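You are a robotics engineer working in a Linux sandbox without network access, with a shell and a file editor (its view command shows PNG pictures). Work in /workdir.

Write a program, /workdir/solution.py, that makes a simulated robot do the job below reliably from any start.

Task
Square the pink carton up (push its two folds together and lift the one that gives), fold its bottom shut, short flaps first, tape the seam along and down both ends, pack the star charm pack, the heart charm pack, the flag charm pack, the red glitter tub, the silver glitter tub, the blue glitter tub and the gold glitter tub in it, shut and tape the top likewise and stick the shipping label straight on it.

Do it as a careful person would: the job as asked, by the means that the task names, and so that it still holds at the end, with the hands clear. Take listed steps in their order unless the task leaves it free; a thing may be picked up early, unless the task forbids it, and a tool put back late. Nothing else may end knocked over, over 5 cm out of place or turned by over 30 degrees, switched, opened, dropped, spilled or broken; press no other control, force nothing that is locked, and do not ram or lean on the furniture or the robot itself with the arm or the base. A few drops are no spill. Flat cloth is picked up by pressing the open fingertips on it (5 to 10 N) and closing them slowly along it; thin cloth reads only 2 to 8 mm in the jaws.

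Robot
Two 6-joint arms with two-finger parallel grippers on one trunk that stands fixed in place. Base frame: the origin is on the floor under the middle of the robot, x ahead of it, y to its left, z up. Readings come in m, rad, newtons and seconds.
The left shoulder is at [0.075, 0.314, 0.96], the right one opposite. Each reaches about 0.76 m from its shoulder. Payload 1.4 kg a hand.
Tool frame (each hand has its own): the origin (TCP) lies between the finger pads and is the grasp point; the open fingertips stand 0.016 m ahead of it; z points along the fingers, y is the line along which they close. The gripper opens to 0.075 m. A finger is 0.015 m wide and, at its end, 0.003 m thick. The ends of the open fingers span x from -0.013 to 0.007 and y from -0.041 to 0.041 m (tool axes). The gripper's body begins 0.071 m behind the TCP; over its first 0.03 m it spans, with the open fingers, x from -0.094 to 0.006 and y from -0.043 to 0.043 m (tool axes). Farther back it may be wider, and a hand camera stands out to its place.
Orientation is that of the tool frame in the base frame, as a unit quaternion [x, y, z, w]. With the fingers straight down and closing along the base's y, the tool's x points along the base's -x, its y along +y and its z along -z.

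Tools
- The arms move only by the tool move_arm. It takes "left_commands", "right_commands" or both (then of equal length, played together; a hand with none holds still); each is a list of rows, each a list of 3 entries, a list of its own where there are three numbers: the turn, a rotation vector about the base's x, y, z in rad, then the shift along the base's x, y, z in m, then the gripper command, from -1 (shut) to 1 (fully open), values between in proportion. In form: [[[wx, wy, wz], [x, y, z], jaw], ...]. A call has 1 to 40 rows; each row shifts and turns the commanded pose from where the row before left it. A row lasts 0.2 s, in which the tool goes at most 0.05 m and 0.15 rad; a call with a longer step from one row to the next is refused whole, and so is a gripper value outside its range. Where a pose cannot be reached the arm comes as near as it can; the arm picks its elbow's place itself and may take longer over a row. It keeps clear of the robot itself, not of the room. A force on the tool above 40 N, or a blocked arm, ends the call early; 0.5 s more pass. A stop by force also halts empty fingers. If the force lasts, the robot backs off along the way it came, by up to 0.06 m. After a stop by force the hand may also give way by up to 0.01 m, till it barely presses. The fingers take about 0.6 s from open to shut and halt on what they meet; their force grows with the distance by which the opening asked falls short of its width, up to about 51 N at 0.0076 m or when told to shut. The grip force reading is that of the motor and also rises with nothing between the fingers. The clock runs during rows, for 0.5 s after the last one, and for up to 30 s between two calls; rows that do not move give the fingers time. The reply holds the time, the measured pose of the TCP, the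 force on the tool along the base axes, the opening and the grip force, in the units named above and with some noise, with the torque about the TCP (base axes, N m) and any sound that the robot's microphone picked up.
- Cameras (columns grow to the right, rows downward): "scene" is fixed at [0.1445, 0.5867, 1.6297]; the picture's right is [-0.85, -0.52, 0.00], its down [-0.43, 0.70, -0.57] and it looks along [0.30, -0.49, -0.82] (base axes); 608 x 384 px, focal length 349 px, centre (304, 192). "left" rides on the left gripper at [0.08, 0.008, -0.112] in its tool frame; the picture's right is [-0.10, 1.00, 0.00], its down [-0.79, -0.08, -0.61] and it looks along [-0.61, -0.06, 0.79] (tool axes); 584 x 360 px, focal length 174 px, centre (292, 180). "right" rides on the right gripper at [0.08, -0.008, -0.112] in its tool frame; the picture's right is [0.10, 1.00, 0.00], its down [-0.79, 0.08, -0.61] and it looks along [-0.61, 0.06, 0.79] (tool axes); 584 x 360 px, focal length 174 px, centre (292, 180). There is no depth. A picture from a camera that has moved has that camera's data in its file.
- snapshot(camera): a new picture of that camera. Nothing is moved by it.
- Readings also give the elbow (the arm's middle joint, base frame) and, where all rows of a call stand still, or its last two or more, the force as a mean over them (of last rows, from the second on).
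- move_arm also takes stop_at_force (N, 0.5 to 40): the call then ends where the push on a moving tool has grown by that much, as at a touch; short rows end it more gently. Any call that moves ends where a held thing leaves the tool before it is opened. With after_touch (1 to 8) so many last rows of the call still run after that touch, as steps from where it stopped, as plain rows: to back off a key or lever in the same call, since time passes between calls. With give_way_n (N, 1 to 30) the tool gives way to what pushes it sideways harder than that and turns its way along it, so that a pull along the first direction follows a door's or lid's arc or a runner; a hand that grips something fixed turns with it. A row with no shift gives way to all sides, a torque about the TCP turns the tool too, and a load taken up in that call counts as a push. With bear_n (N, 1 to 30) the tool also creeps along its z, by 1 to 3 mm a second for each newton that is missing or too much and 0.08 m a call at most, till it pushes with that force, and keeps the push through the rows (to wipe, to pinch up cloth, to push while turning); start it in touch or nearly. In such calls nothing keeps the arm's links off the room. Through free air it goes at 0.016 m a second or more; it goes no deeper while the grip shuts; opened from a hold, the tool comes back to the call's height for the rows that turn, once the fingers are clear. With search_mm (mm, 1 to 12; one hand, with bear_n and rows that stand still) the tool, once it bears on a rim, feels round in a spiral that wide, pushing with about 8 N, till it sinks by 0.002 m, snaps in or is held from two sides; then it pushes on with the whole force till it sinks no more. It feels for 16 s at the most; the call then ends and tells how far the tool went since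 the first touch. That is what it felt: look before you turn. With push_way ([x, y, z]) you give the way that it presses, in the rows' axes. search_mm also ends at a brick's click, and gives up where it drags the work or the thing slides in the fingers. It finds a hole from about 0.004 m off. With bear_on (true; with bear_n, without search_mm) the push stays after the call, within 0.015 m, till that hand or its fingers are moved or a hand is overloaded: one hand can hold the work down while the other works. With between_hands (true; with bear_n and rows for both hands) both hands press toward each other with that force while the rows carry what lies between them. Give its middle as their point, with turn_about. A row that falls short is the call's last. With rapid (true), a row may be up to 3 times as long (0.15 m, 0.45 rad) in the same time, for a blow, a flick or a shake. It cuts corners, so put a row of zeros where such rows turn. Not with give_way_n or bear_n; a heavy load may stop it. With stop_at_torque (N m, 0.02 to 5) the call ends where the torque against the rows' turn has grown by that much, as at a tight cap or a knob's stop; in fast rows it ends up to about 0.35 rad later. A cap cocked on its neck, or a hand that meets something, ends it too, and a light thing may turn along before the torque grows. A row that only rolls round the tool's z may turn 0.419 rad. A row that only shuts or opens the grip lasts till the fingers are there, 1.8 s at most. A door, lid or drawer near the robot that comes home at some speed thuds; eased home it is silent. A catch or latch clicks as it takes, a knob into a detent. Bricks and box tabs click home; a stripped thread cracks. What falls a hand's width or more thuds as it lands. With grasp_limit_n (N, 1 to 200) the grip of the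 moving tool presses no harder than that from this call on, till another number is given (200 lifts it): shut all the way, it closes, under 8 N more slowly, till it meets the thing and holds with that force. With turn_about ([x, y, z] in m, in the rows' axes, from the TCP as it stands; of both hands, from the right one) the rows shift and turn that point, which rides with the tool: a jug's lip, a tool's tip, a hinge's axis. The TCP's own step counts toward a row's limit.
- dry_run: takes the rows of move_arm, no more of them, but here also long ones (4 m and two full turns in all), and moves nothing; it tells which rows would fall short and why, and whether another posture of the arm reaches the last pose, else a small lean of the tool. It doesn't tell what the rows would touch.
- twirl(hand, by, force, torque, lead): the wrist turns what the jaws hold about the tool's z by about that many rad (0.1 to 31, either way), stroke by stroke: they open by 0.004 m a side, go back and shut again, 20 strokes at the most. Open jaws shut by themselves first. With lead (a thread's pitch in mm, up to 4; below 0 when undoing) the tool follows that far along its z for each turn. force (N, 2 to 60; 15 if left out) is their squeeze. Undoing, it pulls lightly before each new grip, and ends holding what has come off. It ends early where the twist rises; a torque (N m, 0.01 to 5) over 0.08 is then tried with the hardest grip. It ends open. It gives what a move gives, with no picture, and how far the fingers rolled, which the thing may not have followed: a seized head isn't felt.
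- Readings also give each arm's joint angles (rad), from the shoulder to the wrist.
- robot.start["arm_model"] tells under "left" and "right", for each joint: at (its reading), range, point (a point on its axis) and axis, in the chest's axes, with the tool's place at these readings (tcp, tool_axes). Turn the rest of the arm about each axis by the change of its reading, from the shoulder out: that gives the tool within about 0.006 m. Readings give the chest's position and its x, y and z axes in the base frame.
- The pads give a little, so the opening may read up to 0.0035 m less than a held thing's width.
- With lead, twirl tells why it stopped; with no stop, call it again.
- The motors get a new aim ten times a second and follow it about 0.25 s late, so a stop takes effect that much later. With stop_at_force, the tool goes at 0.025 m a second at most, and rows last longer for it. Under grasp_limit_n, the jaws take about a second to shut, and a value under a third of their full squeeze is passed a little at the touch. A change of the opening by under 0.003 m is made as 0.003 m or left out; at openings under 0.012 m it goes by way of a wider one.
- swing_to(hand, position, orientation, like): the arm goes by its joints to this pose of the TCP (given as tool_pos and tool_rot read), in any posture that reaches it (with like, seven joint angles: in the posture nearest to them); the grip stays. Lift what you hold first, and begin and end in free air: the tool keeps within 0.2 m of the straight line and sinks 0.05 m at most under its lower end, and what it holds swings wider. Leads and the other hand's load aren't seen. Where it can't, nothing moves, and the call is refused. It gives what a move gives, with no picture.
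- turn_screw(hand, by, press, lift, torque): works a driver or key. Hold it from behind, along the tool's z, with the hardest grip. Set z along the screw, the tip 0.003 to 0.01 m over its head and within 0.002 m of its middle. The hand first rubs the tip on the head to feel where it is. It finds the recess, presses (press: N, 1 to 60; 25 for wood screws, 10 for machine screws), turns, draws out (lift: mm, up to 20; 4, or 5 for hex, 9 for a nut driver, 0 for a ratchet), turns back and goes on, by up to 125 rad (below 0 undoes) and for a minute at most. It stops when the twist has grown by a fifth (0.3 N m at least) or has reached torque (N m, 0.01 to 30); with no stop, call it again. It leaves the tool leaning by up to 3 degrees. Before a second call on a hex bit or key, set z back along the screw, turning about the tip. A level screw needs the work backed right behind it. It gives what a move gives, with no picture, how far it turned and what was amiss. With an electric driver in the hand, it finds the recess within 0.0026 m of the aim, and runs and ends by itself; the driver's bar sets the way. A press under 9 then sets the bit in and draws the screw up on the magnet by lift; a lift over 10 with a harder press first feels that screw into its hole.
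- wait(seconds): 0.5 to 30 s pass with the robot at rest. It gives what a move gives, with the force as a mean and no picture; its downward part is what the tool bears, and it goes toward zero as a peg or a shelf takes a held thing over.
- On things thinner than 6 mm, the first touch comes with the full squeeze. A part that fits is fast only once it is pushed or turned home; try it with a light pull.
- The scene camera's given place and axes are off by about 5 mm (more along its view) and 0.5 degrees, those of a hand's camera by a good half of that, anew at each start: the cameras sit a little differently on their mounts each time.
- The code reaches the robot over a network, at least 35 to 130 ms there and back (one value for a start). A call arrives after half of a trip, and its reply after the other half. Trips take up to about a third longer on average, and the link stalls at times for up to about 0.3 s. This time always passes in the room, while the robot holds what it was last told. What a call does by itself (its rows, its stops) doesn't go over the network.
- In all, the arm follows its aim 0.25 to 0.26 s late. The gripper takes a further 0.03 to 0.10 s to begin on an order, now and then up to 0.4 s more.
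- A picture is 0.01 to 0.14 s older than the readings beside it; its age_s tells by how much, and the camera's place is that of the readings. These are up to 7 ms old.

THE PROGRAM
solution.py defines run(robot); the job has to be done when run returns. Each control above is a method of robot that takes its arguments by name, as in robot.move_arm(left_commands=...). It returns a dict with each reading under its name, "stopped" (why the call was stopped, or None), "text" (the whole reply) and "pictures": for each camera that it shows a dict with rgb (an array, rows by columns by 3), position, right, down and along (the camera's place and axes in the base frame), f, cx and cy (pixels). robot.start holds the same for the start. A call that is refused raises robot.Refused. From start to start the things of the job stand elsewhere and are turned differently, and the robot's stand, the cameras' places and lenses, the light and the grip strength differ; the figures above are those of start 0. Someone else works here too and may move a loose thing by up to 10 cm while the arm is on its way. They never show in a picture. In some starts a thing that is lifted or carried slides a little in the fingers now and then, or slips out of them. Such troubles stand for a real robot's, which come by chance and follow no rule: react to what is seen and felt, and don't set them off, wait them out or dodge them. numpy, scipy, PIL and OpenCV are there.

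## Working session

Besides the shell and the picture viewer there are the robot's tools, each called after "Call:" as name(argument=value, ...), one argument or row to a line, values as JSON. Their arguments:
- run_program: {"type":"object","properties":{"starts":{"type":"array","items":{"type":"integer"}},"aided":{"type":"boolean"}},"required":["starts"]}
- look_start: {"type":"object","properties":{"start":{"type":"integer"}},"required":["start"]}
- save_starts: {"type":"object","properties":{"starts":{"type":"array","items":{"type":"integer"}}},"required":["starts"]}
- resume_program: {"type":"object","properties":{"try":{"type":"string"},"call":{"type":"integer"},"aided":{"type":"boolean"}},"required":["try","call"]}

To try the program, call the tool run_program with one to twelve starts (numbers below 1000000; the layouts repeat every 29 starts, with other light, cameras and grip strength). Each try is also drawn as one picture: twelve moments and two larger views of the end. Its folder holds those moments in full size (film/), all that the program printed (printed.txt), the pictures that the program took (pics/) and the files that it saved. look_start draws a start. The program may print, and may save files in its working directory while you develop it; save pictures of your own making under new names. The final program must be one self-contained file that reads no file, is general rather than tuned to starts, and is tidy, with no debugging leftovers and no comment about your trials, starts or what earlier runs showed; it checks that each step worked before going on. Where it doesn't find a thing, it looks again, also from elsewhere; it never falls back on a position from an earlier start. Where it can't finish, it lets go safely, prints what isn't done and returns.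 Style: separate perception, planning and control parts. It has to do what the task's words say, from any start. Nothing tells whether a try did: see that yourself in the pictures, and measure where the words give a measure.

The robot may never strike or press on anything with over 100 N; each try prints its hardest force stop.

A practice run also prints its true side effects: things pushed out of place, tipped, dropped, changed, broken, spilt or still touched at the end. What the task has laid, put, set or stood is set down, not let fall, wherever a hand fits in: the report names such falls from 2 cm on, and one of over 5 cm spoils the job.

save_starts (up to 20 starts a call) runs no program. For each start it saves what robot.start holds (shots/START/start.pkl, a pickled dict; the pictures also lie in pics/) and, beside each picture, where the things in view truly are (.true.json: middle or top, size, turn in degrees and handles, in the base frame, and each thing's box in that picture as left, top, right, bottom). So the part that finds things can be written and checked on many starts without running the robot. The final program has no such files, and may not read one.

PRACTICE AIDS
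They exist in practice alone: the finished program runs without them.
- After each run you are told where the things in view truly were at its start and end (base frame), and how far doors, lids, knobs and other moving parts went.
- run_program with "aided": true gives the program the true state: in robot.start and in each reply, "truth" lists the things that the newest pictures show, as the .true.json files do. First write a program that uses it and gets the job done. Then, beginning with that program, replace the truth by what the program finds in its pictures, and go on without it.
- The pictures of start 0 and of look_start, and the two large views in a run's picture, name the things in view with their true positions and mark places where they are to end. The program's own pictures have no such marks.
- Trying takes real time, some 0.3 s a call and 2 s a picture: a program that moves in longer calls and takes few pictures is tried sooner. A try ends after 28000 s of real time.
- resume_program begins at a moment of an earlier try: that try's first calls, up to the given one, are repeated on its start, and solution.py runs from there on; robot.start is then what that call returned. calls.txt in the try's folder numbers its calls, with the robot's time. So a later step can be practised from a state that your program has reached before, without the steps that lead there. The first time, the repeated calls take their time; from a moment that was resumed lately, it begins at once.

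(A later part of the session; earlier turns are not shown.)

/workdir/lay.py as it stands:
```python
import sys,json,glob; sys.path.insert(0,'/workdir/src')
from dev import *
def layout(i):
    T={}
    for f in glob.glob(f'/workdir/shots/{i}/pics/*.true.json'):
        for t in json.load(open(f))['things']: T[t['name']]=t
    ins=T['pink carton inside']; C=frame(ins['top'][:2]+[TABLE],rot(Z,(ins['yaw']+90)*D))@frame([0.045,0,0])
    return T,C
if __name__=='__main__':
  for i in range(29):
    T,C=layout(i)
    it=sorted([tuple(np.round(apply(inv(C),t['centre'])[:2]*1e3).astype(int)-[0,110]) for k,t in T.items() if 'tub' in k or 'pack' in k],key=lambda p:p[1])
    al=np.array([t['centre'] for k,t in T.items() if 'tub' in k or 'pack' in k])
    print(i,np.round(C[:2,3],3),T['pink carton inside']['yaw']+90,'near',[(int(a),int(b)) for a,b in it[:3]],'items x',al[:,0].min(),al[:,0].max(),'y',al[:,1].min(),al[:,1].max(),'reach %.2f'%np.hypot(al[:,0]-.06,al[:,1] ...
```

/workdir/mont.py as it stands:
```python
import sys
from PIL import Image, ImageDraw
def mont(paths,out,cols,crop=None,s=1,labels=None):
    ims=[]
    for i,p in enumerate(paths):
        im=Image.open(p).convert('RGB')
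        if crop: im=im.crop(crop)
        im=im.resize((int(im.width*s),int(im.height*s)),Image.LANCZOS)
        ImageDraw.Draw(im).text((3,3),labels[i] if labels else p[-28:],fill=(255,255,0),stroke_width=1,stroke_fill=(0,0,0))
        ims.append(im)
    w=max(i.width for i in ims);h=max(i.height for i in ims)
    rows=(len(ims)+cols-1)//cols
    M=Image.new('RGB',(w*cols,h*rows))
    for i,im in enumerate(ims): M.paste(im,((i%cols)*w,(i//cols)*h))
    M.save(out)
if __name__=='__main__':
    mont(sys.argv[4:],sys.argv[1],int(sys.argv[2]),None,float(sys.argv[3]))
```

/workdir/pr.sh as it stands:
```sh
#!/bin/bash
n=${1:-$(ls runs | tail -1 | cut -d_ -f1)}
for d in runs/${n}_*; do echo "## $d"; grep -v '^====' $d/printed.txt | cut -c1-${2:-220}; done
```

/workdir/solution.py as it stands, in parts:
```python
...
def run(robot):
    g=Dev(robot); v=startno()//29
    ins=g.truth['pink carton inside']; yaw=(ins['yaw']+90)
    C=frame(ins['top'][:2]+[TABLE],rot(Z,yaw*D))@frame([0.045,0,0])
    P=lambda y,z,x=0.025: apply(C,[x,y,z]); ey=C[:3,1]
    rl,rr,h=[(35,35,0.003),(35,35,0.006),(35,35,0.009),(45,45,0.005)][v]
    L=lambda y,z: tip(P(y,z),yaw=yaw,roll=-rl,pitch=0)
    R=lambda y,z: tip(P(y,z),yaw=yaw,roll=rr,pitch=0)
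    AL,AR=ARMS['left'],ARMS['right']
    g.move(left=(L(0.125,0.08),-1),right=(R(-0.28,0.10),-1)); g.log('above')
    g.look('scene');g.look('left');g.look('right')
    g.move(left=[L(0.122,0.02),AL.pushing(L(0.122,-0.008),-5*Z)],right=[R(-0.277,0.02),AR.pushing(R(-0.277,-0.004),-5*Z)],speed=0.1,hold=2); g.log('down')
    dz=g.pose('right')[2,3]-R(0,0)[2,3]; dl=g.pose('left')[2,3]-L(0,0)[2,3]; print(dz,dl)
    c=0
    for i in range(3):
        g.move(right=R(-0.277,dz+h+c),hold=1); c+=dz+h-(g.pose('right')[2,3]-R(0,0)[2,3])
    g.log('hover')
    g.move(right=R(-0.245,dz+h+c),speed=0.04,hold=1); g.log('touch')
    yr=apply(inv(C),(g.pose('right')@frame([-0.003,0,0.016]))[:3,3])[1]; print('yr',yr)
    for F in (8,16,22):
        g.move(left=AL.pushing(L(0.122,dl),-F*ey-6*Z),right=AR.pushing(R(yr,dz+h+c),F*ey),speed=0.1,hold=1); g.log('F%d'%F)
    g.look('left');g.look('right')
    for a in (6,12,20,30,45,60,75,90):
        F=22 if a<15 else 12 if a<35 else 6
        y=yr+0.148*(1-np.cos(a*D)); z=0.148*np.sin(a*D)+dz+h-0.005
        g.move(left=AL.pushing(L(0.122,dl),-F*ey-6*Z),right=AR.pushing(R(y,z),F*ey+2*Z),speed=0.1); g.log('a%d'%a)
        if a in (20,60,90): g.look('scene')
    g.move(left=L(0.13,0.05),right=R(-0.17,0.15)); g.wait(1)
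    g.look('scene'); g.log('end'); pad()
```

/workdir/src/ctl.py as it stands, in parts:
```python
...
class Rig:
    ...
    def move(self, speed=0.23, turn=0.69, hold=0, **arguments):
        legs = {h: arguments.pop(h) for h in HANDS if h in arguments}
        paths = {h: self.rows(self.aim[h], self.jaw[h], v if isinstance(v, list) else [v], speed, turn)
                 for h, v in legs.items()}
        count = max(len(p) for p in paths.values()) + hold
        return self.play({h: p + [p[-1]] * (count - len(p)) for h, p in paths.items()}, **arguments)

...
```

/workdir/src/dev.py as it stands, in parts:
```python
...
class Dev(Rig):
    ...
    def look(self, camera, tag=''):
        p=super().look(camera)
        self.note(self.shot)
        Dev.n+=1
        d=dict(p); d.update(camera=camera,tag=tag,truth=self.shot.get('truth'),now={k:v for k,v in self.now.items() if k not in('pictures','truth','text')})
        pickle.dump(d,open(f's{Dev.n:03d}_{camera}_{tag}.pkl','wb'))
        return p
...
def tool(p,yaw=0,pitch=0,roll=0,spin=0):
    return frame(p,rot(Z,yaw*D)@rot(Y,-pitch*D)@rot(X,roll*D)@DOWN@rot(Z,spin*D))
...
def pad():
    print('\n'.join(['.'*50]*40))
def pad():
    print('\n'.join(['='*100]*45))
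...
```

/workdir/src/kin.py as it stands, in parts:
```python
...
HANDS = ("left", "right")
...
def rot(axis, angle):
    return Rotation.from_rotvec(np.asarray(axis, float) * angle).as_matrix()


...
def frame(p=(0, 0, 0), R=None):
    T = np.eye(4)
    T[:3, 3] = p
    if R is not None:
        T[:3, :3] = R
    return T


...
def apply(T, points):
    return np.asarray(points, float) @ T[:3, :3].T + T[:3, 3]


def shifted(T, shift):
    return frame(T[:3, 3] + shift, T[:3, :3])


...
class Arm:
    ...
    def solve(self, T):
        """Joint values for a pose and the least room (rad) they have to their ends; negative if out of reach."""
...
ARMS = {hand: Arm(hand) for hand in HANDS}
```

```bash
cd /workdir && cut -c1-120 runs/009_start39/printed.txt | head -24; python3 mont.py v/a.png 2 1 runs/009_start39/pics/*.png; ls runs/009_start39/pics
```

```text
UNREACHABLE left [ 0.547  -0.0008  0.8331] [0.3772 1.401  0.2402 1.2057 1.016  0.4336] -0.26649494711996813
UNREACHABLE right [ 0.5024 -0.3576  0.8739] [-0.2722  1.1957  0.4651  1.6166  1.0894 -0.2679] -0.08064107850957858
STOP None [('left hand out of reach, approached as far as the arm can', "row 8 (row 8: the arm can't take that pose from
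[2.3] above    l[522  16 847] e[0 0 0] F[-1  1  0] r[ 504 -356  875] e[0 0 0] F[-6  3  0] | bbf=0 btf=0 bw=178 lbf=0 lw=
UNREACHABLE left [0.5267 0.012  0.832 ] [0.3817 1.388  0.2402 1.2396 1.068  0.4268] -0.11627461440280143
UNREACHABLE right [ 0.5097 -0.365   0.8606] [-0.2819  1.244   0.4151  1.5987  1.0952 -0.2659] -0.06268323655132702
STOP None [('left hand out of reach, approached as far as the arm can', "row 2 (row 2: the arm can't take that pose from
[3.5] down     l[523  12 837] e[0 0 0] F[-1  1  2] r[ 502 -360  862] e[0 0 0] F[-9  4  1] | C[0.525, -0.135, 0.742] y-90
0.1085768716674611 0.0841549280352949
UNREACHABLE right [ 0.5245 -0.3907  0.8647] [-0.3391  1.3504  0.2402  1.7411  1.0452 -0.3415] -0.336531171570592
STOP None [('right hand out of reach, approached as far as the arm can', 'row 1 (row 1: joint 4 at its end (1 is at the 
UNREACHABLE right [ 0.5245 -0.3915  0.8677] [-0.3415  1.3463  0.2402  1.7496  1.0412 -0.3485] -0.34794505909418894
STOP None [('right hand out of reach, approached as far as the arm can', 'row 1 (row 1: joint 4 at its end (1 is at the 
UNREACHABLE right [ 0.5244 -0.3922  0.8713] [-0.3435  1.3401  0.2402  1.7555  1.0398 -0.3475] -0.3542926726490264
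STOP None [('right hand out of reach, approached as far as the arm can', 'row 1 (row 1: joint 4 at its end (1 is at the 
[6.0] hover    l[523  12 837] e[0 0 0] F[-1  0  3] r[ 501 -365  860] e[0 0 0] F[-2  1 -1] | C[0.525, -0.135, 0.742] y-90
UNREACHABLE right [ 0.507  -0.3676  0.8635] [-0.2974  1.333   0.2402  1.7175  1.0669 -0.2862] -0.11497653710213332
STOP None [('right hand out of reach, approached as far as the arm can', 'row 1 (row 1: joint 4 at its end (1 is at the 
[6.8] touch    l[523  12 837] e[0 0 0] F[-1  1  2] r[ 504 -365  862] e[0 0 0] F[-7  3  0] | C[0.525, -0.135, 0.742] y-90
yr -0.2226324029736021
UNREACHABLE left [ 0.526  -0.0062  0.8316] [0.3936 1.3875 0.2766 1.1572 0.9935 0.4521] -0.06353118692604949
UNREACHABLE right [ 0.5023 -0.3546  0.8707] [-0.2901  1.209   0.4774  1.6145  1.017  -0.2748] -0.07846978533084181
STOP None [('right hand out of reach, approached as far as the arm can', 'row 1 (row 1: joint 4 at its end (1 is at the 
[7.8] F8       l[526  -5 832] e[0 0 0] F[-1  2  3] r[ 499 -359  861] e[0 0 0] F[ 3 -1 -1] | C[0.525, -0.135, 0.742] y-90
000_left.json
000_left.png
000_right.json
000_right.png
000_scene.json
000_scene.png
002_scene.json
002_scene.png
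003_left.json
003_left.png
004_right.json
004_right.png
014_left.json
014_left.png
015_right.json
015_right.png
019_scene.json
019_scene.png
023_scene.json
023_scene.png
026_scene.json
026_scene.png
029_scene.json
029_scene.png
```

View /workdir/v/a.png

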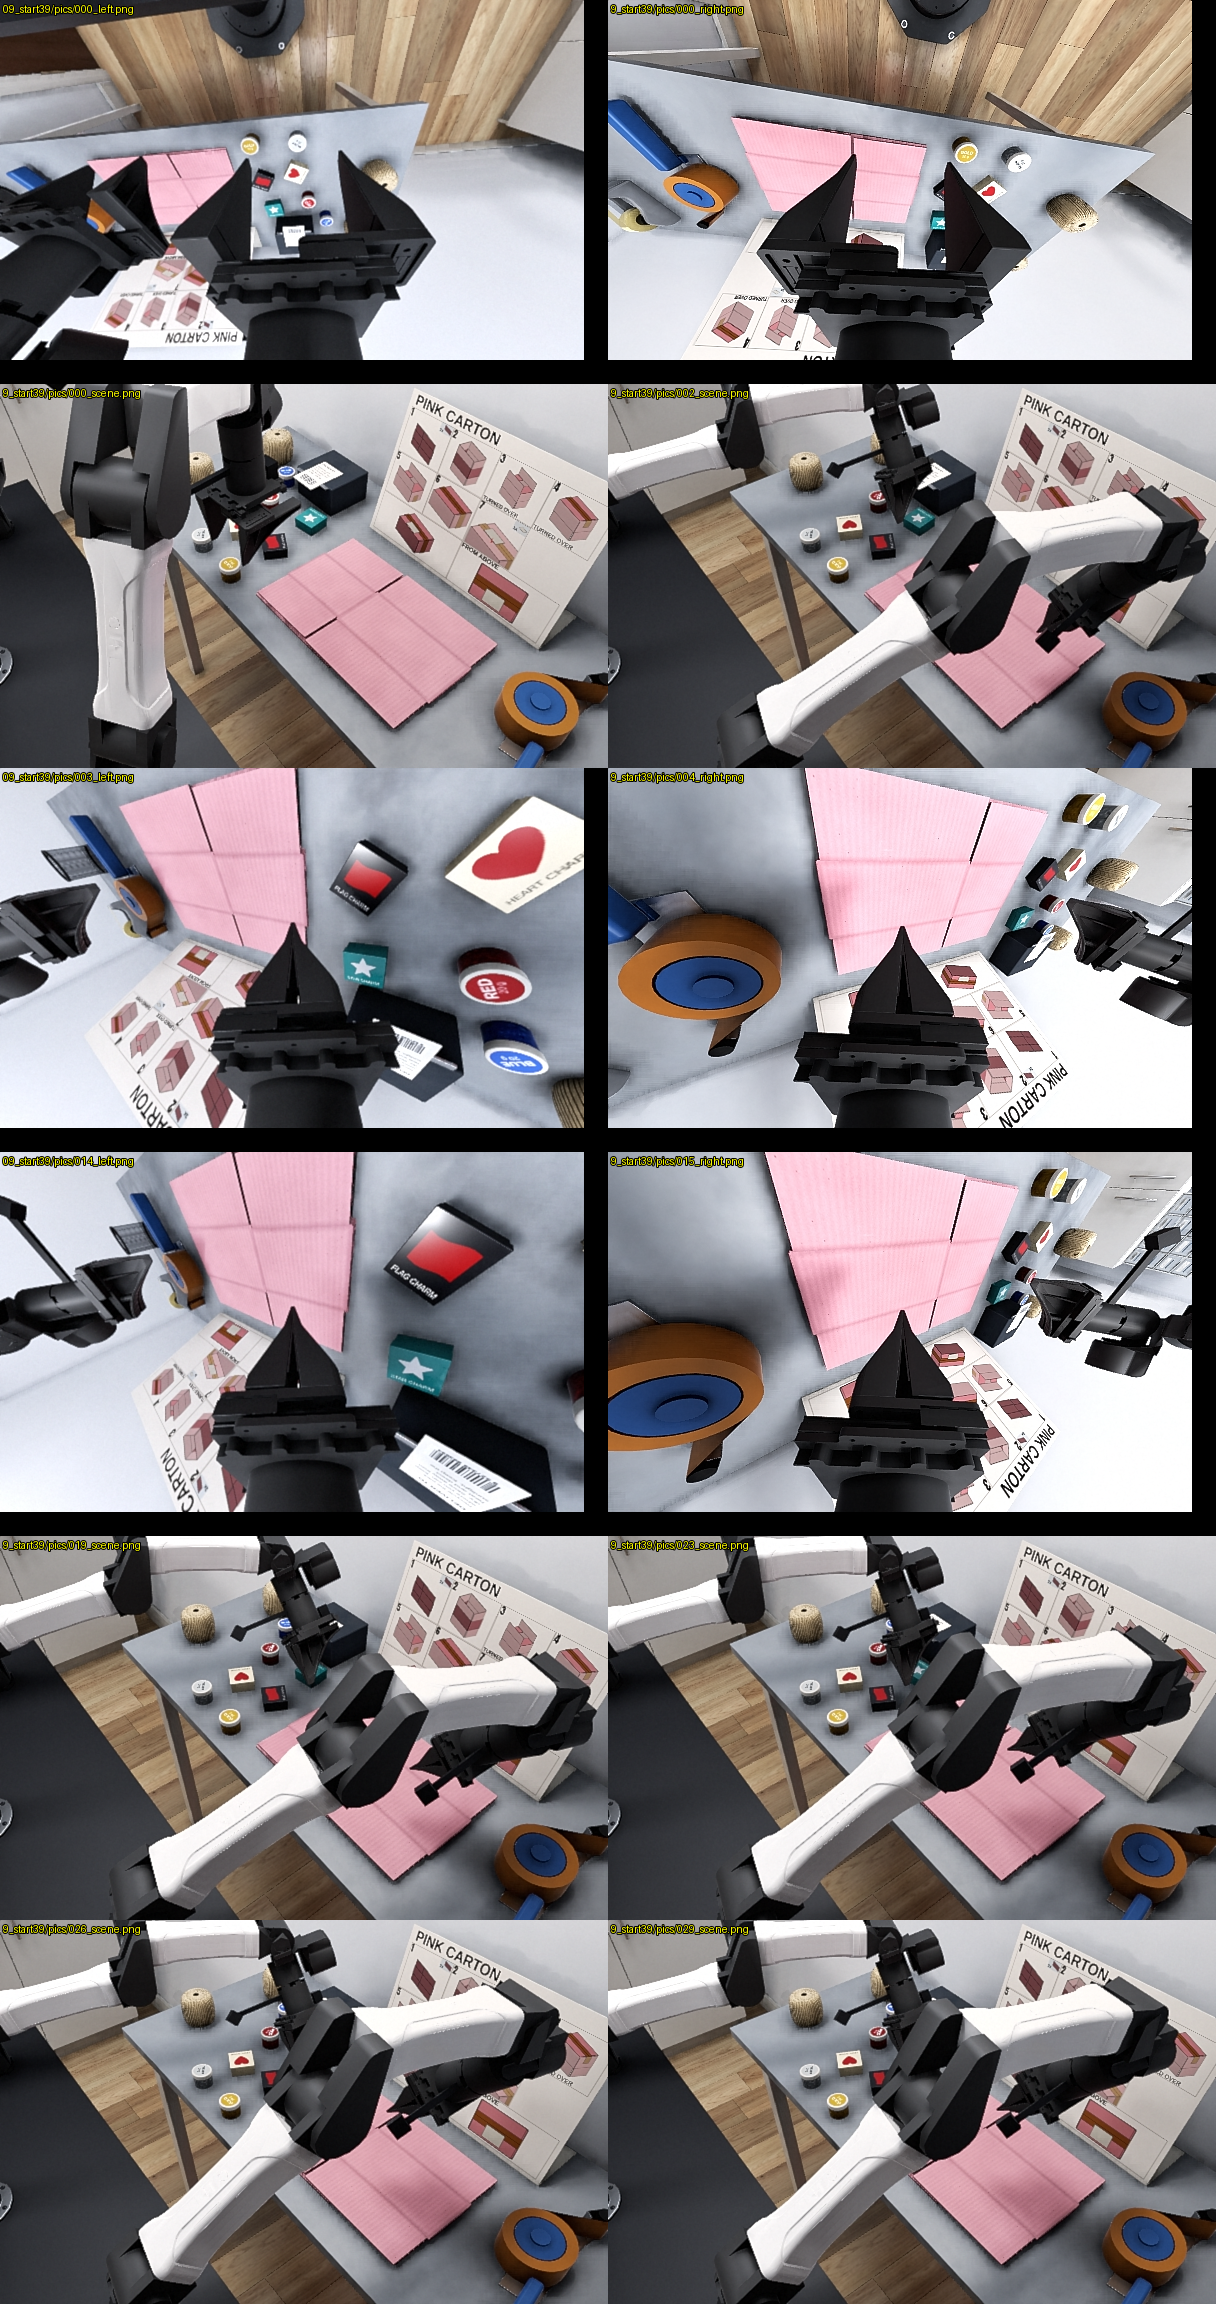

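```bash
cd /workdir && cat > fake.py <<'E'
"""kinematic dry run: python3 fake.py START  (prints only warnings)"""
import sys,os,pickle,io,contextlib,importlib.util
sys.path.insert(0,'/workdir/src'); sys.path.insert(0,'/workdir')
from kin import *
from lay import layout
class Fake:
    class Refused(Exception): pass
    def __init__(s,n):
        s.start=pickle.load(open(f'/workdir/shots/{n%29}/start.pkl','rb'))
        s.truth=list(layout(n%29)[0].values()); s.start['truth']=s.truth
        s.now={k:v for k,v in s.start.items() if k!='pictures'}
        s.T={h:frame(s.now[h+'_tool_pos'],Rotation.from_quat(s.now[h+'_tool_rot']).as_matrix()) for h in HANDS}
    def move_arm(s,**k):
        n=0
        for h in HANDS:
            rows=k.get(h+'_commands') or []; n=max(n,len(rows))
            for w,d,j in rows:
                assert np.linalg.norm(d)<=0.05*(3 if k.get('rapid') else 1) and np.linalg.norm(w)<=0.15*(3 if k.get('rapid') else 1),(w,d)
                s.T[h]=frame(s.T[h][:3,3]+d,rot(w,1)@s.T[h][:3,:3]); s.now[h+'_width']=(j+1)*0.0375
            s.now[h+'_tool_pos']=s.T[h][:3,3].tolist(); s.now[h+'_tool_rot']=Rotation.from_matrix(s.T[h][:3,:3]).as_quat().tolist()
            s.now[h+'_joint angles']=np.insert(ARMS[h].solve(s.T[h])[0],2,0).tolist()
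        s.now['time']+=0.2*n+0.6; s.now['stopped']=None
        return dict(s.now)
    def wait(s,seconds): s.now['time']+=seconds; return dict(s.now)
    def snapshot(s,camera): return dict(pictures=s.start['pictures'],truth=s.truth)
for n in map(int,sys.argv[1:]):
    d=f'/tmp/fake/x_start{n}'; os.makedirs(d,exist_ok=True); os.chdir(d)
    sp=importlib.util.spec_from_file_location('sol','/workdir/solution.py'); m=importlib.util.module_from_spec(sp); sp.loader.exec_module(m)
    out=io.StringIO(); r=Fake(n)
    try:
        with contextlib.redirect_stdout(out): m.run(r)
    finally:
        L=out.getvalue().splitlines(); bad=[(l[:110],next((x[:22] for x in L[i:] if x.startswith('[')),'')) for i,l in enumerate(L) if l.startswith(('UNREACH','WARN'))]
        print(n,'time %.0f'%r.now['time'],len(bad),'warnings'); [print('  ',*b) for b in bad[:6]]
E
sed -i 's/roll=-rl,pitch=0/roll=-rl,pitch=pt/; s/roll=rr,pitch=0/roll=rr,pitch=pt/; s/^    rl,rr,h=/    pt=25\n    rl,rr,h=/' solution.py && python3 fake.py 10 39 97
```

```text
10 time 22 0 warnings
39 time 22 0 warnings
97 time 22 5 warnings
   UNREACHABLE right [ 0.5425 -0.4263  0.849 ] [-0.4787  1.403   0.2402  1.5835  0.6852 -0.6542] -0.1768253120477 [2.4] above    l[542  
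   UNREACHABLE right [ 0.5425 -0.4257  0.833 ] [-0.4776  1.4328  0.2402  1.5523  0.6851 -0.6523] -0.1547286790380 [4.8] down     l[537  
   UNREACHABLE right [ 0.5425 -0.4233  0.7402] [-0.4732  1.6105  0.2402  1.3693  0.6847 -0.6455] -0.1077821238590 [7.8] hover    l[537  
   UNREACHABLE right [ 0.5425 -0.4233  0.7402] [-0.4732  1.6106  0.2402  1.3693  0.6847 -0.6455] -0.1077824428601 [7.8] hover    l[537  
   UNREACHABLE right [ 0.5425 -0.4233  0.7402] [-0.4732  1.6106  0.2402  1.3693  0.6847 -0.6455] -0.1077824428866 [7.8] hover    l[537  
```

Call:
run_program(
  starts=[10,39],
  aided=true,
)

```text
start 10: the program ran to its end; ended at 26 s after 28 calls; force stops 0; side effects: none; picture: runs/010_start10/film.png
truly, at the start (base frame, m): pink carton middle [0.525, -0.135, 0.742], turned -90.0 degrees; star charm pack middle [0.608, 0.064, 0.753], turned 97.0 degrees; pink carton inside top [0.48, -0.135, 0.818], turned -90.0 degrees; heart charm pack middle [0.48, 0.141, 0.753], turned 152.0 degrees; flag charm pack middle [0.499, 0.049, 0.753], turned 60.0 degrees; red glitter tub middle [0.576, 0.169, 0.758], turned -143.0 degrees; silver glitter tub middle [0.391, 0.151, 0.758], turned -126.0 degrees; blue glitter tub middle [0.662, 0.222, 0.758], turned -32.0 degrees; gold glitter tub middle [0.388, 0.042, 0.758], turned 94.0 degrees; shipping label middle [0.673, 0.12, 0.815], turned -90.0 degrees; pink carton left bottom flap middle [0.44, -0.1, 0.748], turned to 0.0 degrees (shut 90.0, open 0.0); pink carton front bottom flap middle [0.436, -0.135, 0.742], turned to 0.0 degrees (shut 90.0, open 0.0); pink carton back bottom flap middle [0.436, -0.285, 0.751], turned to 0.0 degrees (shut 90.0, open 0.0); ball of twine middle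 [0.5, 0.35, 0.775], turned 40.0 degrees; pink carton left wall middle [0.525, -0.1, 0.748], turned to 2.0 degrees (shut 90.0, open 0.0); pink carton right bottom flap middle [0.44, -0.32, 0.744], turned to -0.0 degrees (shut 90.0, open 0.0)
truly, at the end (base frame, m): pink carton middle [0.533, -0.125, 0.742], turned -89.0 degrees; star charm pack middle [0.608, 0.064, 0.753], turned 97.0 degrees; pink carton inside top [0.488, -0.126, 0.818], turned -89.0 degrees; heart charm pack middle [0.48, 0.141, 0.753], turned 152.0 degrees; flag charm pack middle [0.499, 0.049, 0.753], turned 60.0 degrees; red glitter tub middle [0.576, 0.169, 0.758], turned -143.0 degrees; silver glitter tub middle [0.391, 0.151, 0.758], turned -126.0 degrees; blue glitter tub middle [0.662, 0.222, 0.758], turned -32.0 degrees; shipping label middle [0.673, 0.12, 0.815], turned -90.0 degrees; pink carton left wall middle [0.532, -0.076, 0.787], turned to 33.8 degrees (shut 90.0, open 0.0); pink carton back wall middle [0.535, -0.25, 0.829], turned to 146.2 degrees (shut 90.0, open 0.0); pink carton left top flap middle [0.617, -0.075, 0.787], turned to 0.0 degrees (shut 90.0, open 0.0); pink carton right wall middle [0.536, -0.299, 0.784], turned to 33.8 degrees (shut 90.0, open 0.0); pink carton back top flap middle [0.624, -0.248, 0.829], turned to 0.0 degrees (shut 90.0, open 0.0); pink carton left bottom flap middle [0.447, -0.078, 0.787], turned to 0.1 degrees (shut 90.0, open 0.0); pink carton back bottom flap middle [0.446, -0.251, 0.829], turned to 0.0 degrees (shut 90.0, open 0.0)
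truly, parts that move: pink carton left bottom flap turns from 90 (shut) to 0 (open) degrees: 0 at the start, 0 to 0.1 on the way, 0.1 at the end; pink carton front bottom flap turns from 90 (shut) to 0 (open) degrees: 0 at the start, 0 to 0 on the way, 0 at the end; pink carton back bottom flap turns from 90 (shut) to 0 (open) degrees: 0 at the start, 0 to 0 on the way, 0 at the end; pink carton left wall turns from 90 (shut) to 0 (open) degrees: 2 at the start, 2 to 94.6 on the way, 33.8 at the end; pink carton right bottom flap turns from 90 (shut) to 0 (open) degrees: -0 at the start, -0 to -0 on the way, -0 at the end; pink carton right wall turns from 90 (shut) to 0 (open) degrees: 2 at the start, 2 to 94.6 on the way, 33.8 at the end; pink carton left top flap turns from 90 (shut) to 0 (open) degrees: 0 at the start, 0 to 0 on the way, 0 at the end; pink carton right top flap turns from 90 (shut) to 0 (open) degrees: -0 at the start, -0 to -0 on the way, -0 at the end
                                                                                                                                                                                                                                                                                                                                                                                                                                                                                                                                                                                                                                                                                                                                                                                                                                                                                                                                                                                                                                                                                                                                                                                                                                                                                                                                                                                                                                                                 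                                                                                                                                                                                                                                                                                                                                                                                                                                                                                                                                                                                                                                                                                                                                                                                                                                                                                                                                                                                                                                                                                                                                 .

start 39: the program ran to its end; ended at 24 s after 28 calls; force stops 1, the hardest at 40 N; side effects: parcel right is still touched; parcel back is still touched; parcel left is still touched; picture: runs/010_start39/film.png
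truly, at the start (base frame, m): star charm pack middle [0.608, 0.064, 0.753], turned 97.0 degrees; pink carton inside top [0.48, -0.135, 0.818], turned -90.0 degrees; heart charm pack middle [0.48, 0.141, 0.753], turned 152.0 degrees; flag charm pack middle [0.499, 0.049, 0.753], turned 60.0 degrees; red glitter tub middle [0.576, 0.169, 0.758], turned -143.0 degrees; silver glitter tub middle [0.391, 0.151, 0.758], turned -126.0 degrees; blue glitter tub middle [0.662, 0.222, 0.758], turned -32.0 degrees; gold glitter tub middle [0.388, 0.042, 0.758], turned 94.0 degrees; shipping label middle [0.673, 0.12, 0.815], turned -90.0 degrees; pink carton left bottom flap middle [0.44, -0.1, 0.748], turned to 0.0 degrees (shut 90.0, open 0.0); pink carton front bottom flap middle [0.436, -0.135, 0.742], turned to 0.0 degrees (shut 90.0, open 0.0); pink carton left wall middle [0.525, -0.1, 0.748], turned to 2.0 degrees (shut 90.0, open 0.0); pink carton back bottom flap middle [0.436, -0.285, 0.751], turned to 0.0 degrees (shut 90.0, open 0.0); pink carton right bottom flap middle [0.44, -0.32, 0.744], turned to -0.0 degrees (shut 90.0, open 0.0); pink carton back wall middle [0.525, -0.285, 0.751], turned to 178.0 degrees (shut 90.0, open 0.0); pink carton left top flap middle [0.61, -0.1, 0.748], turned to 0.0 degrees (shut 90.0, open 0.0)
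truly, at the end (base frame, m): pink carton middle [0.541, -0.087, 0.745], turned -95.0 degrees; star charm pack middle [0.611, 0.074, 0.753], turned 91.0 degrees; pink carton inside top [0.497, -0.081, 0.822], turned -95.0 degrees; flag charm pack middle [0.498, 0.063, 0.753], turned 71.0 degrees; red glitter tub middle [0.576, 0.169, 0.758], turned -143.0 degrees; silver glitter tub middle [0.391, 0.151, 0.758], turned -126.0 degrees; blue glitter tub middle [0.662, 0.222, 0.758], turned -32.0 degrees; shipping label middle [0.673, 0.12, 0.815], turned -90.0 degrees; pink carton left wall middle [0.55, 0.012, 0.818], turned to 78.8 degrees (shut 90.0, open 0.0); pink carton left top flap middle [0.635, 0.004, 0.818], turned to 0.0 degrees (shut 90.0, open 0.0); pink carton right wall middle [0.531, -0.211, 0.824], turned to 78.8 degrees (shut 90.0, open 0.0); pink carton right top flap middle [0.615, -0.218, 0.823], turned to -0.0 degrees (shut 90.0, open 0.0); pink carton back wall middle [0.539, -0.112, 0.897], turned to 101.2 degrees (shut 90.0, open 0.0); pink carton left bottom flap middle [0.465, 0.019, 0.818], turned to 0.0 degrees (shut 90.0, open 0.0); pink carton right bottom flap middle [0.446, -0.204, 0.824], turned to -0.0 degrees (shut 90.0, open 0.0); pink carton back top flap middle [0.628, -0.12, 0.897], turned to -0.0 degrees (shut 90.0, open 0.0)
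truly, parts that move: pink carton left bottom flap turns from 90 (shut) to 0 (open) degrees: 0 at the start, 0 to 0 on the way, 0 at the end; pink carton front bottom flap turns from 90 (shut) to 0 (open) degrees: 0 at the start, 0 to 0 on the way, 0 at the end; pink carton left wall turns from 90 (shut) to 0 (open) degrees: 2 at the start, 2 to 78.9 on the way, 78.8 at the end; pink carton back bottom flap turns from 90 (shut) to 0 (open) degrees: 0 at the start, 0 to 0 on the way, 0 at the end; pink carton right bottom flap turns from 90 (shut) to 0 (open) degrees: -0 at the start, -0 to -0 on the way, -0 at the end; pink carton back wall turns from 90 (shut) to 0 (open) degrees: 178 at the start, 101.1 to 178 on the way, 101.2 at the end; pink carton left top flap turns from 90 (shut) to 0 (open) degrees: 0 at the start, 0 to 0 on the way, 0 at the end; pink carton right wall turns from 90 (shut) to 0 (open) degrees: 2 at the start, 2 to 78.9 on the way, 78.8 at the end
                                                                                                                                                                                                                                                                                                                                                                                                                                                                                                                                                                                                                                                                                                                                                                                                                                                                                                                                                                                                                                                                                                                                                                                                                                                                                                                                                                                                                                                                  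                                                                                                                                                                                                                                                                                                                                                                                                                                                                                                                                                                                                                                                                                                                                                                                                                                                                                                                                                                                                                                                                                                                                .
```

```bash
cd /workdir && ./pr.sh 010 200 | sed 's/ [a-z][bt]f=-\?0//g'
```

```text
## runs/010_start10
[2.4] above    l[540   3 829] e[-2  4 -2] F[-6  2  1] r[ 547 -430  850] e[ 6 -6 -1] F[-4  2  0] | C[0.525, -0.135, 0.742] y-90.0 t0 lw=2 rw=2
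[5.4] down     l[535   2 746] e[ 0 -2 14] F[-9 12 20] r[ 535 -416  758] e[-3  9 19] F[-5  3 20] | C[0.525, -0.135, 0.742] y-90.0 t0 bw=178 lw=2 rw=2
0.007342802690463501 -0.005060682263411831
[8.5] hover    l[535   2 746] e[ 0 -2 14] F[-8 12 20] r[ 540 -419  762] e[-2  2  3] F[-2  1  3] | C[0.525, -0.135, 0.742] y-90.0 t0 bw=178 lw=2 rw=2
[10.4] touch    l[535   2 746] e[ 0 -2 14] F[-8 12 20] r[ 540 -394  757] e[-2 -5 -1] F[ 6 -7  0] | C[0.522, -0.122, 0.742] y-89.0 t0 bw=178 lw=2 rw=2
yr -0.2502760215206463
[11.7] F8       l[534  -1 748] e[ 2 13  4] F[ 0 13 17] r[ 540 -387  761] e[  3 -14  -5] F[-6  1  1] | C[0.522, -0.115, 0.742] y-89.0 t0 bw=178 lw=2 rw=2
[12.9] F16      l[533  -3 749] e[ 4 29 -8] F[-3 22 16] r[ 538 -384  761] e[  7 -31 -14] F[-2 -8  1] | C[0.522, -0.115, 0.742] y-89.0 t0 bw=178 lw=2 rw=2
[14.0] F22      l[537  -9 750] e[ 11  37 -17] F[-2 23 10] r[ 538 -384  760] e[ 11 -45 -23] F[  3 -20   0] | C[0.528, -0.118, 0.743] y-90.0 t1 bw=178 lw=2 rw=2
[15.2] a6       l[537  -9 750] e[ 11  37 -17] F[-2 24 11] r[ 540 -384  772] e[ 13 -47 -29] F[  0 -17  -2] | C[0.53, -0.119, 0.743] y-90.0 t0 bw=174 lw=6 rw=6
[16.0] a12      l[537  -9 750] e[ 11  37 -17] F[-3 23 11] r[ 540 -381  789] e[ 13 -46 -27] F[  2 -18  -1] | C[0.53, -0.119, 0.743] y-90.0 t1 bw=167 lw=13 rw=13
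[17.1] a20      l[538  -6 749] e[ 7 18 -2] F[-6 16 11] r[ 542 -379  808] e[  7 -26 -14] F[  0 -10   0] | C[0.529, -0.119, 0.743] y-91.0 t1 bw=160 lw=20 rw=20
[18.3] a30      l[538  -6 749] e[ 7 18 -2] F[ 0 14 11] r[ 543 -367  834] e[  9 -25 -12] F[  5 -13   1] | C[0.529, -0.119, 0.743] y-91.0 t1 bw=149 lw=31 rw=31
[19.3] a45      l[538  -4 748] e[6 6 7] F[ 3  8 12] r[ 545 -345  866] e[  6 -11  -4] F[ 4 -7  2] | C[0.529, -0.119, 0.743] y-91.0 t1 bw=133 lw=47 rw=47
[20.4] a60      l[538  -4 748] e[6 6 7] F[ 3  8 12] r[ 544 -310  892] e[ 5 -7 -2] F[ 5 -6  2] | C[0.529, -0.12, 0.743] y-91.0 t1 bw=116 lw=64 rw=64
[21.6] a75      l[538  -4 748] e[6 6 7] F[ 2  9 13] r[ 541 -271  906] e[ 2 -2 -2] F[ 6 -4  2] | C[0.527, -0.12, 0.744] y-92.0 t1 bw=100 lw=80 rw=80
[22.7] a90      l[538  -4 748] e[6 6 7] F[ 1  8 12] r[ 537 -234  911] e[-2 -3 -2] F[ 7 -4  1] | C[0.525, -0.12, 0.745] y-93.0 t1 bw=85 lw=95 rw=95
[25.5] end      l[542   4 798] e[ 1  0 -2] F[ 1 -1 -3] r[ 543 -316  902] e[ 1 -2  1] F[-7  3 -1] | C[0.533, -0.125, 0.742] y-89.0 t0 bw=146 lw=34 rw=34
                                                                                                                                                                                                        
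## runs/010_start39
[2.6] above    l[537   2 832] e[-5  3  2] F[-7  3  0] r[ 544 -426  853] e[ 2 -2  2] F[-8  5  0] | bw=178 lw=2 rw=2
[5.3] down     l[533   0 745] e[-2 -4 14] F[-9 11 19] r[ 534 -416  758] e[-5 10 19] F[-6  4 20] | C[0.525, -0.135, 0.742] y-90.0 t0 bw=178 lw=2 rw=2
0.006934049135552178 -0.005143916638877366
[8.3] hover    l[533   0 746] e[-2 -3 14] F[-8 11 19] r[ 540 -419  764] e[-2  2 -1] F[-1  1 -2] | C[0.525, -0.135, 0.742] y-90.0 t0 bw=178 lw=2 rw=2
[10.1] touch    l[533   0 746] e[-2 -3 14] F[-8 10 19] r[ 540 -390  761] e[-2 -1 -3] F[ 6 -5 -2] | C[0.523, -0.117, 0.742] y-89.0 t0 bw=178 lw=2 rw=2
yr -0.24599974726170487
[11.3] F8       l[532  -2 748] e[ 0 12  4] F[ 0 11 14] r[ 540 -387  763] e[  4 -18 -10] F[ 0 -6  1] | C[0.523, -0.117, 0.742] y-89.0 t0 bw=178 lw=2 rw=2
[12.5] F16      l[537  -5 750] e[ 8 27 -7] F[-5 17  8] r[ 538 -385  762] e[  8 -36 -20] F[  4 -16   0] | C[0.523, -0.118, 0.742] y-89.0 t0 bw=178 lw=2 rw=2
[13.5] F22      l[537  -9 750] e[ 11  37 -16] F[-3 23  8] r[ 540 -384  763] e[ 13 -49 -27] F[  3 -20   0] | C[0.524, -0.119, 0.742] y-89.0 t0 bw=178 lw=2 rw=2
[14.5] a6       l[537  -9 750] e[ 11  37 -16] F[-3 20  8] r[ 541 -384  772] e[ 13 -51 -31] F[  3 -21  -2] | C[0.525, -0.12, 0.745] y-88.0 t2 bw=178 lw=2 rw=2
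[15.3] a12      l[537  -9 750] e[ 11  37 -16] F[-4 23  9] r[ 542 -383  788] e[ 15 -52 -31] F[  5 -21  -2] | C[0.525, -0.12, 0.75] y-88.0 t4 bw=178 lw=2 rw=2
[16.4] a20      l[541  -6 749] e[11 18 -1] F[-6 16 10] r[ 546 -383  808] e[ 11 -34 -17] F[  1 -15  -1] | C[0.526, -0.119, 0.756] y-88.0 t7 bw=178 lw=2 rw=2
[17.5] a30      l[542  -5 749] e[12 18 -1] F[-5 15 11] r[ 550 -377  832] e[ 16 -39 -17] F[  0 -16   1] | C[0.528, -0.118, 0.763] y-87.0 t11 bw=178 lw=2 rw=2
[18.5] a45      l[549   0 748] e[16 10  8] F[ 0 12 13] r[ 554 -364  863] e[ 15 -35 -10] F[  0 -14   2] | C[0.533, -0.111, 0.772] y-87.0 t16 bw=178 lw=2 rw=2
[19.5] a60      l[555   7 748] e[23 17  7] F[ 0 16 14] r[ 558 -345  884] e[ 20 -46 -13] F[  2 -20   6] | C[0.542, -0.1, 0.778] y-88.0 t19 bw=178 lw=2 rw=2
[20.6] a75      l[564  17 747] e[32 26  7] F[ 0 21 17] r[ 567 -323  900] e[ 29 -59 -11] F[  2 -25   8] | C[0.551, -0.086, 0.783] y-88.0 t22 bw=178 lw=2 rw=2
[21.6] a90      l[570  23 747] e[38 33  7] F[ 2 20 17] r[ 552 -246  910] e[ 14 -20  -6] F[-2  0  2] | C[0.548, -0.085, 0.745] y-92.0 t2 bw=107 lw=73 rw=73
STOP stopped in row 1 (left hand): the force on the tool passed its limit at 40 N (the readings are from after the stop); the commanded pose is now the measured one []
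[23.9] end      l[573  27 750] e[0 0 0] F[3 5 6] r[ 542 -235  914] e[ 0 -1 -1] F[ 4 -2  1] | C[0.541, -0.087, 0.745] y-95.0 t2 bw=101 lw=79 rw=79
                                                                                                                                                                                                        
```

```bash
cd /workdir
cat > solution.py <<'E'
import sys; sys.path.insert(0,'/workdir/src')
from dev import *
def run(robot):
    g=Dev(robot)
    g.move(right=tool([0.38,-0.42,0.95],pitch=15),left=tool([0.3,0.2,1.0]))
    g.look('right'); g.look('scene')
    t=g.truth.get('blue tape gun') or dict(centre=[0.49,-0.55,0.769],yaw=10,handles=[[0.4,-0.58,0.769]]); print(t)
    G=frame(t['centre'],rot(Z,t['yaw']*D)); yaw=t['yaw']
    for p,k in (((0.12,0.0,0.06),dict(pitch=35)),((0.10,0.07,0.0),dict(pitch=35,roll=0)),((0.12,-0.06,0.03),dict(pitch=45,roll=15)),((0.0,0.09,0.02),dict(pitch=15)),((-0.04,0.0,0.07),dict(pitch=15)),((0.04,0.0,0.07),dict(pitch=15))):
        T=tool(apply(G,p)+[0,0,0.02],yaw=yaw-20,**k)
        g.move(right=[shifted(g.aim['right'],[0,0,0.87-g.aim['right'][2,3]]),shifted(T,[0,0,0.87-T[2,3]]),T],hold=1); g.log('v',['right']); g.look('right')
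    pad()
E
python3 fake.py 10
```

```text
10 time 15 0 warnings
```

Call:
run_program(
  starts=[10],
  aided=true,
)

```text
start 10: the program ran to its end; ended at 15 s after 15 calls; force stops 0; side effects: none; picture: runs/011_start10/film.png
truly, at the start (base frame, m): pink carton middle [0.525, -0.135, 0.742], turned -90.0 degrees; star charm pack middle [0.608, 0.064, 0.753], turned 97.0 degrees; pink carton inside top [0.48, -0.135, 0.818], turned -90.0 degrees; heart charm pack middle [0.48, 0.141, 0.753], turned 152.0 degrees; flag charm pack middle [0.499, 0.049, 0.753], turned 60.0 degrees; red glitter tub middle [0.576, 0.169, 0.758], turned -143.0 degrees; silver glitter tub middle [0.391, 0.151, 0.758], turned -126.0 degrees; blue glitter tub middle [0.662, 0.222, 0.758], turned -32.0 degrees; gold glitter tub middle [0.388, 0.042, 0.758], turned 94.0 degrees; shipping label middle [0.673, 0.12, 0.815], turned -90.0 degrees; pink carton left bottom flap middle [0.44, -0.1, 0.748], turned to 0.0 degrees (shut 90.0, open 0.0); pink carton front bottom flap middle [0.436, -0.135, 0.742], turned to 0.0 degrees (shut 90.0, open 0.0); pink carton back bottom flap middle [0.436, -0.285, 0.751], turned to 0.0 degrees (shut 90.0, open 0.0); ball of twine middle [0.5, 0.35, 0.775], turned 40.0 degrees; pink carton left wall middle [0.525, -0.1, 0.748], turned to 2.0 degrees (shut 90.0, open 0.0); pink carton right bottom flap middle [0.44, -0.32, 0.744], turned to -0.0 degrees (shut 90.0, open 0.0)
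truly, at the end (base frame, m): pink carton middle [0.525, -0.135, 0.742], turned -90.0 degrees; star charm pack middle [0.608, 0.064, 0.753], turned 97.0 degrees; pink carton inside top [0.48, -0.135, 0.818], turned -90.0 degrees; heart charm pack middle [0.48, 0.141, 0.753], turned 152.0 degrees; flag charm pack middle [0.499, 0.049, 0.753], turned 60.0 degrees; red glitter tub middle [0.576, 0.169, 0.758], turned -143.0 degrees; silver glitter tub middle [0.391, 0.151, 0.758], turned -126.0 degrees; blue glitter tub middle [0.662, 0.222, 0.758], turned -32.0 degrees; gold glitter tub middle [0.388, 0.042, 0.758], turned 94.0 degrees; shipping label middle [0.673, 0.12, 0.815], turned -90.0 degrees; blue tape gun middle [0.543, -0.528, 0.769], turned 9.0 degrees; pink carton right wall middle [0.525, -0.32, 0.744], turned to 2.0 degrees (shut 90.0, open 0.0); pink carton right top flap middle [0.61, -0.32, 0.744], turned to -0.0 degrees (shut 90.0, open 0.0); pen pot middle [0.49, -0.745, 0.789], turned 0.0 degrees; pink carton right bottom flap middle [0.44, -0.32, 0.744], turned to -0.0 degrees (shut 90.0, open 0.0); pink carton back wall middle [0.525, -0.285, 0.751], turned to 178.0 degrees (shut 90.0, open 0.0)
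truly, parts that move: pink carton left bottom flap turns from 90 (shut) to 0 (open) degrees: 0 at the start, 0 to 0 on the way, 0 at the end; pink carton front bottom flap turns from 90 (shut) to 0 (open) degrees: 0 at the start, 0 to 0 on the way, 0 at the end; pink carton back bottom flap turns from 90 (shut) to 0 (open) degrees: 0 at the start, 0 to 0 on the way, 0 at the end; pink carton left wall turns from 90 (shut) to 0 (open) degrees: 2 at the start, 2 to 2 on the way, 2 at the end; pink carton right bottom flap turns from 90 (shut) to 0 (open) degrees: -0 at the start, -0 to -0 on the way, -0 at the end; pink carton right wall turns from 90 (shut) to 0 (open) degrees: 2 at the start, 2 to 2 on the way, 2 at the end; pink carton back wall turns from 90 (shut) to 0 (open) degrees: 178 at the start, 178 to 178 on the way, 178 at the end; pink carton right top flap turns from 90 (shut) to 0 (open) degrees: -0 at the start, -0 to -0 on the way, -0 at the end
                                                                                                                                                                                                                                                                                                                                                                                                                                                                                                                                                                                                                                                                                                                                                                                                                                                                                                                                                                                                                                                                                                                                                                                                                                                                                                                                                                                                                                                                             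                                                                                                                                                                                                                                                                                                                                                                                                                                                                                                                                                                                                                                                                                                                                                                                                                                                                                                                                                                                                                                                                                                                     .
```

```bash
cd /workdir && ./pr.sh 011 400 | cut -c1-330| head -12; python3 mont.py v/a.png 2 1.3 $(ls runs/011_start10/pics/*right.png | tail -6)
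```

```text
## runs/011_start10
{'name': 'blue tape gun', 'centre': [0.544, -0.526, 0.769], 'size': [0.307, 0.125, 0.058], 'yaw': 10.0, 'tilt': 0, 'foot_top_z': [0.74, 0.798], 'handles': [[0.455, -0.559, 0.769]]}
UNREACHABLE right [ 0.6622 -0.5052  0.87  ] [-0.347   1.3188  0.2402  0.9716  1.4592 -0.0914] -0.2260909270185049
STOP None [('right hand out of reach, approached as far as the arm can', 'row 9 (row 9: the arm is stretched; short by 0.023 m and 0.035 rad)')]
[4.9] v        r[ 646 -502  874] e[0 0 0] F[-2  1  1] | C[0.525, -0.135, 0.742] y-90.0 t0 btf=0 bw=178 rtf=-0 rw=2
[6.9] v        r[ 627 -435  791] e[-3  5  2] F[0 0 2] | C[0.525, -0.135, 0.742] y-90.0 t0 btf=0 bw=178 rbf=-0 rtf=-0 rw=2
UNREACHABLE right [ 0.6585 -0.5227  0.87  ] [-0.4317  1.3376  0.2402  0.882   1.217  -0.158 ] -0.1165674234373967
STOP None [('right hand out of reach, approached as far as the arm can', 'row 5 (row 5: the arm is stretched; short by 0.043 m and 0.105 rad)')]
[8.8] v        r[ 654 -524  868] e[0 0 0] F[-2  1  0] | C[0.525, -0.135, 0.742] y-90.0 t0 btf=0 bw=178 rtf=-0 rw=2
UNREACHABLE right [ 0.654  -0.5238  0.87  ] [-0.4335  1.3341  0.2402  0.894   1.2294 -0.1498] -0.10247662637489632
[11.2] v        r[ 521 -432  808] e[-8  5 -1] F[0 0 2] | C[0.525, -0.135, 0.742] y-90.0 t0 bbf=0 bw=178 rbf=-0 rtf=-0 rw=2
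[13.4] v        r[ 497 -531  859] e[-8  2  0] F[0 0 2] | C[0.525, -0.135, 0.742] y-90.0 t0 bw=178 rbf=-0 rtf=-0 rw=2
```

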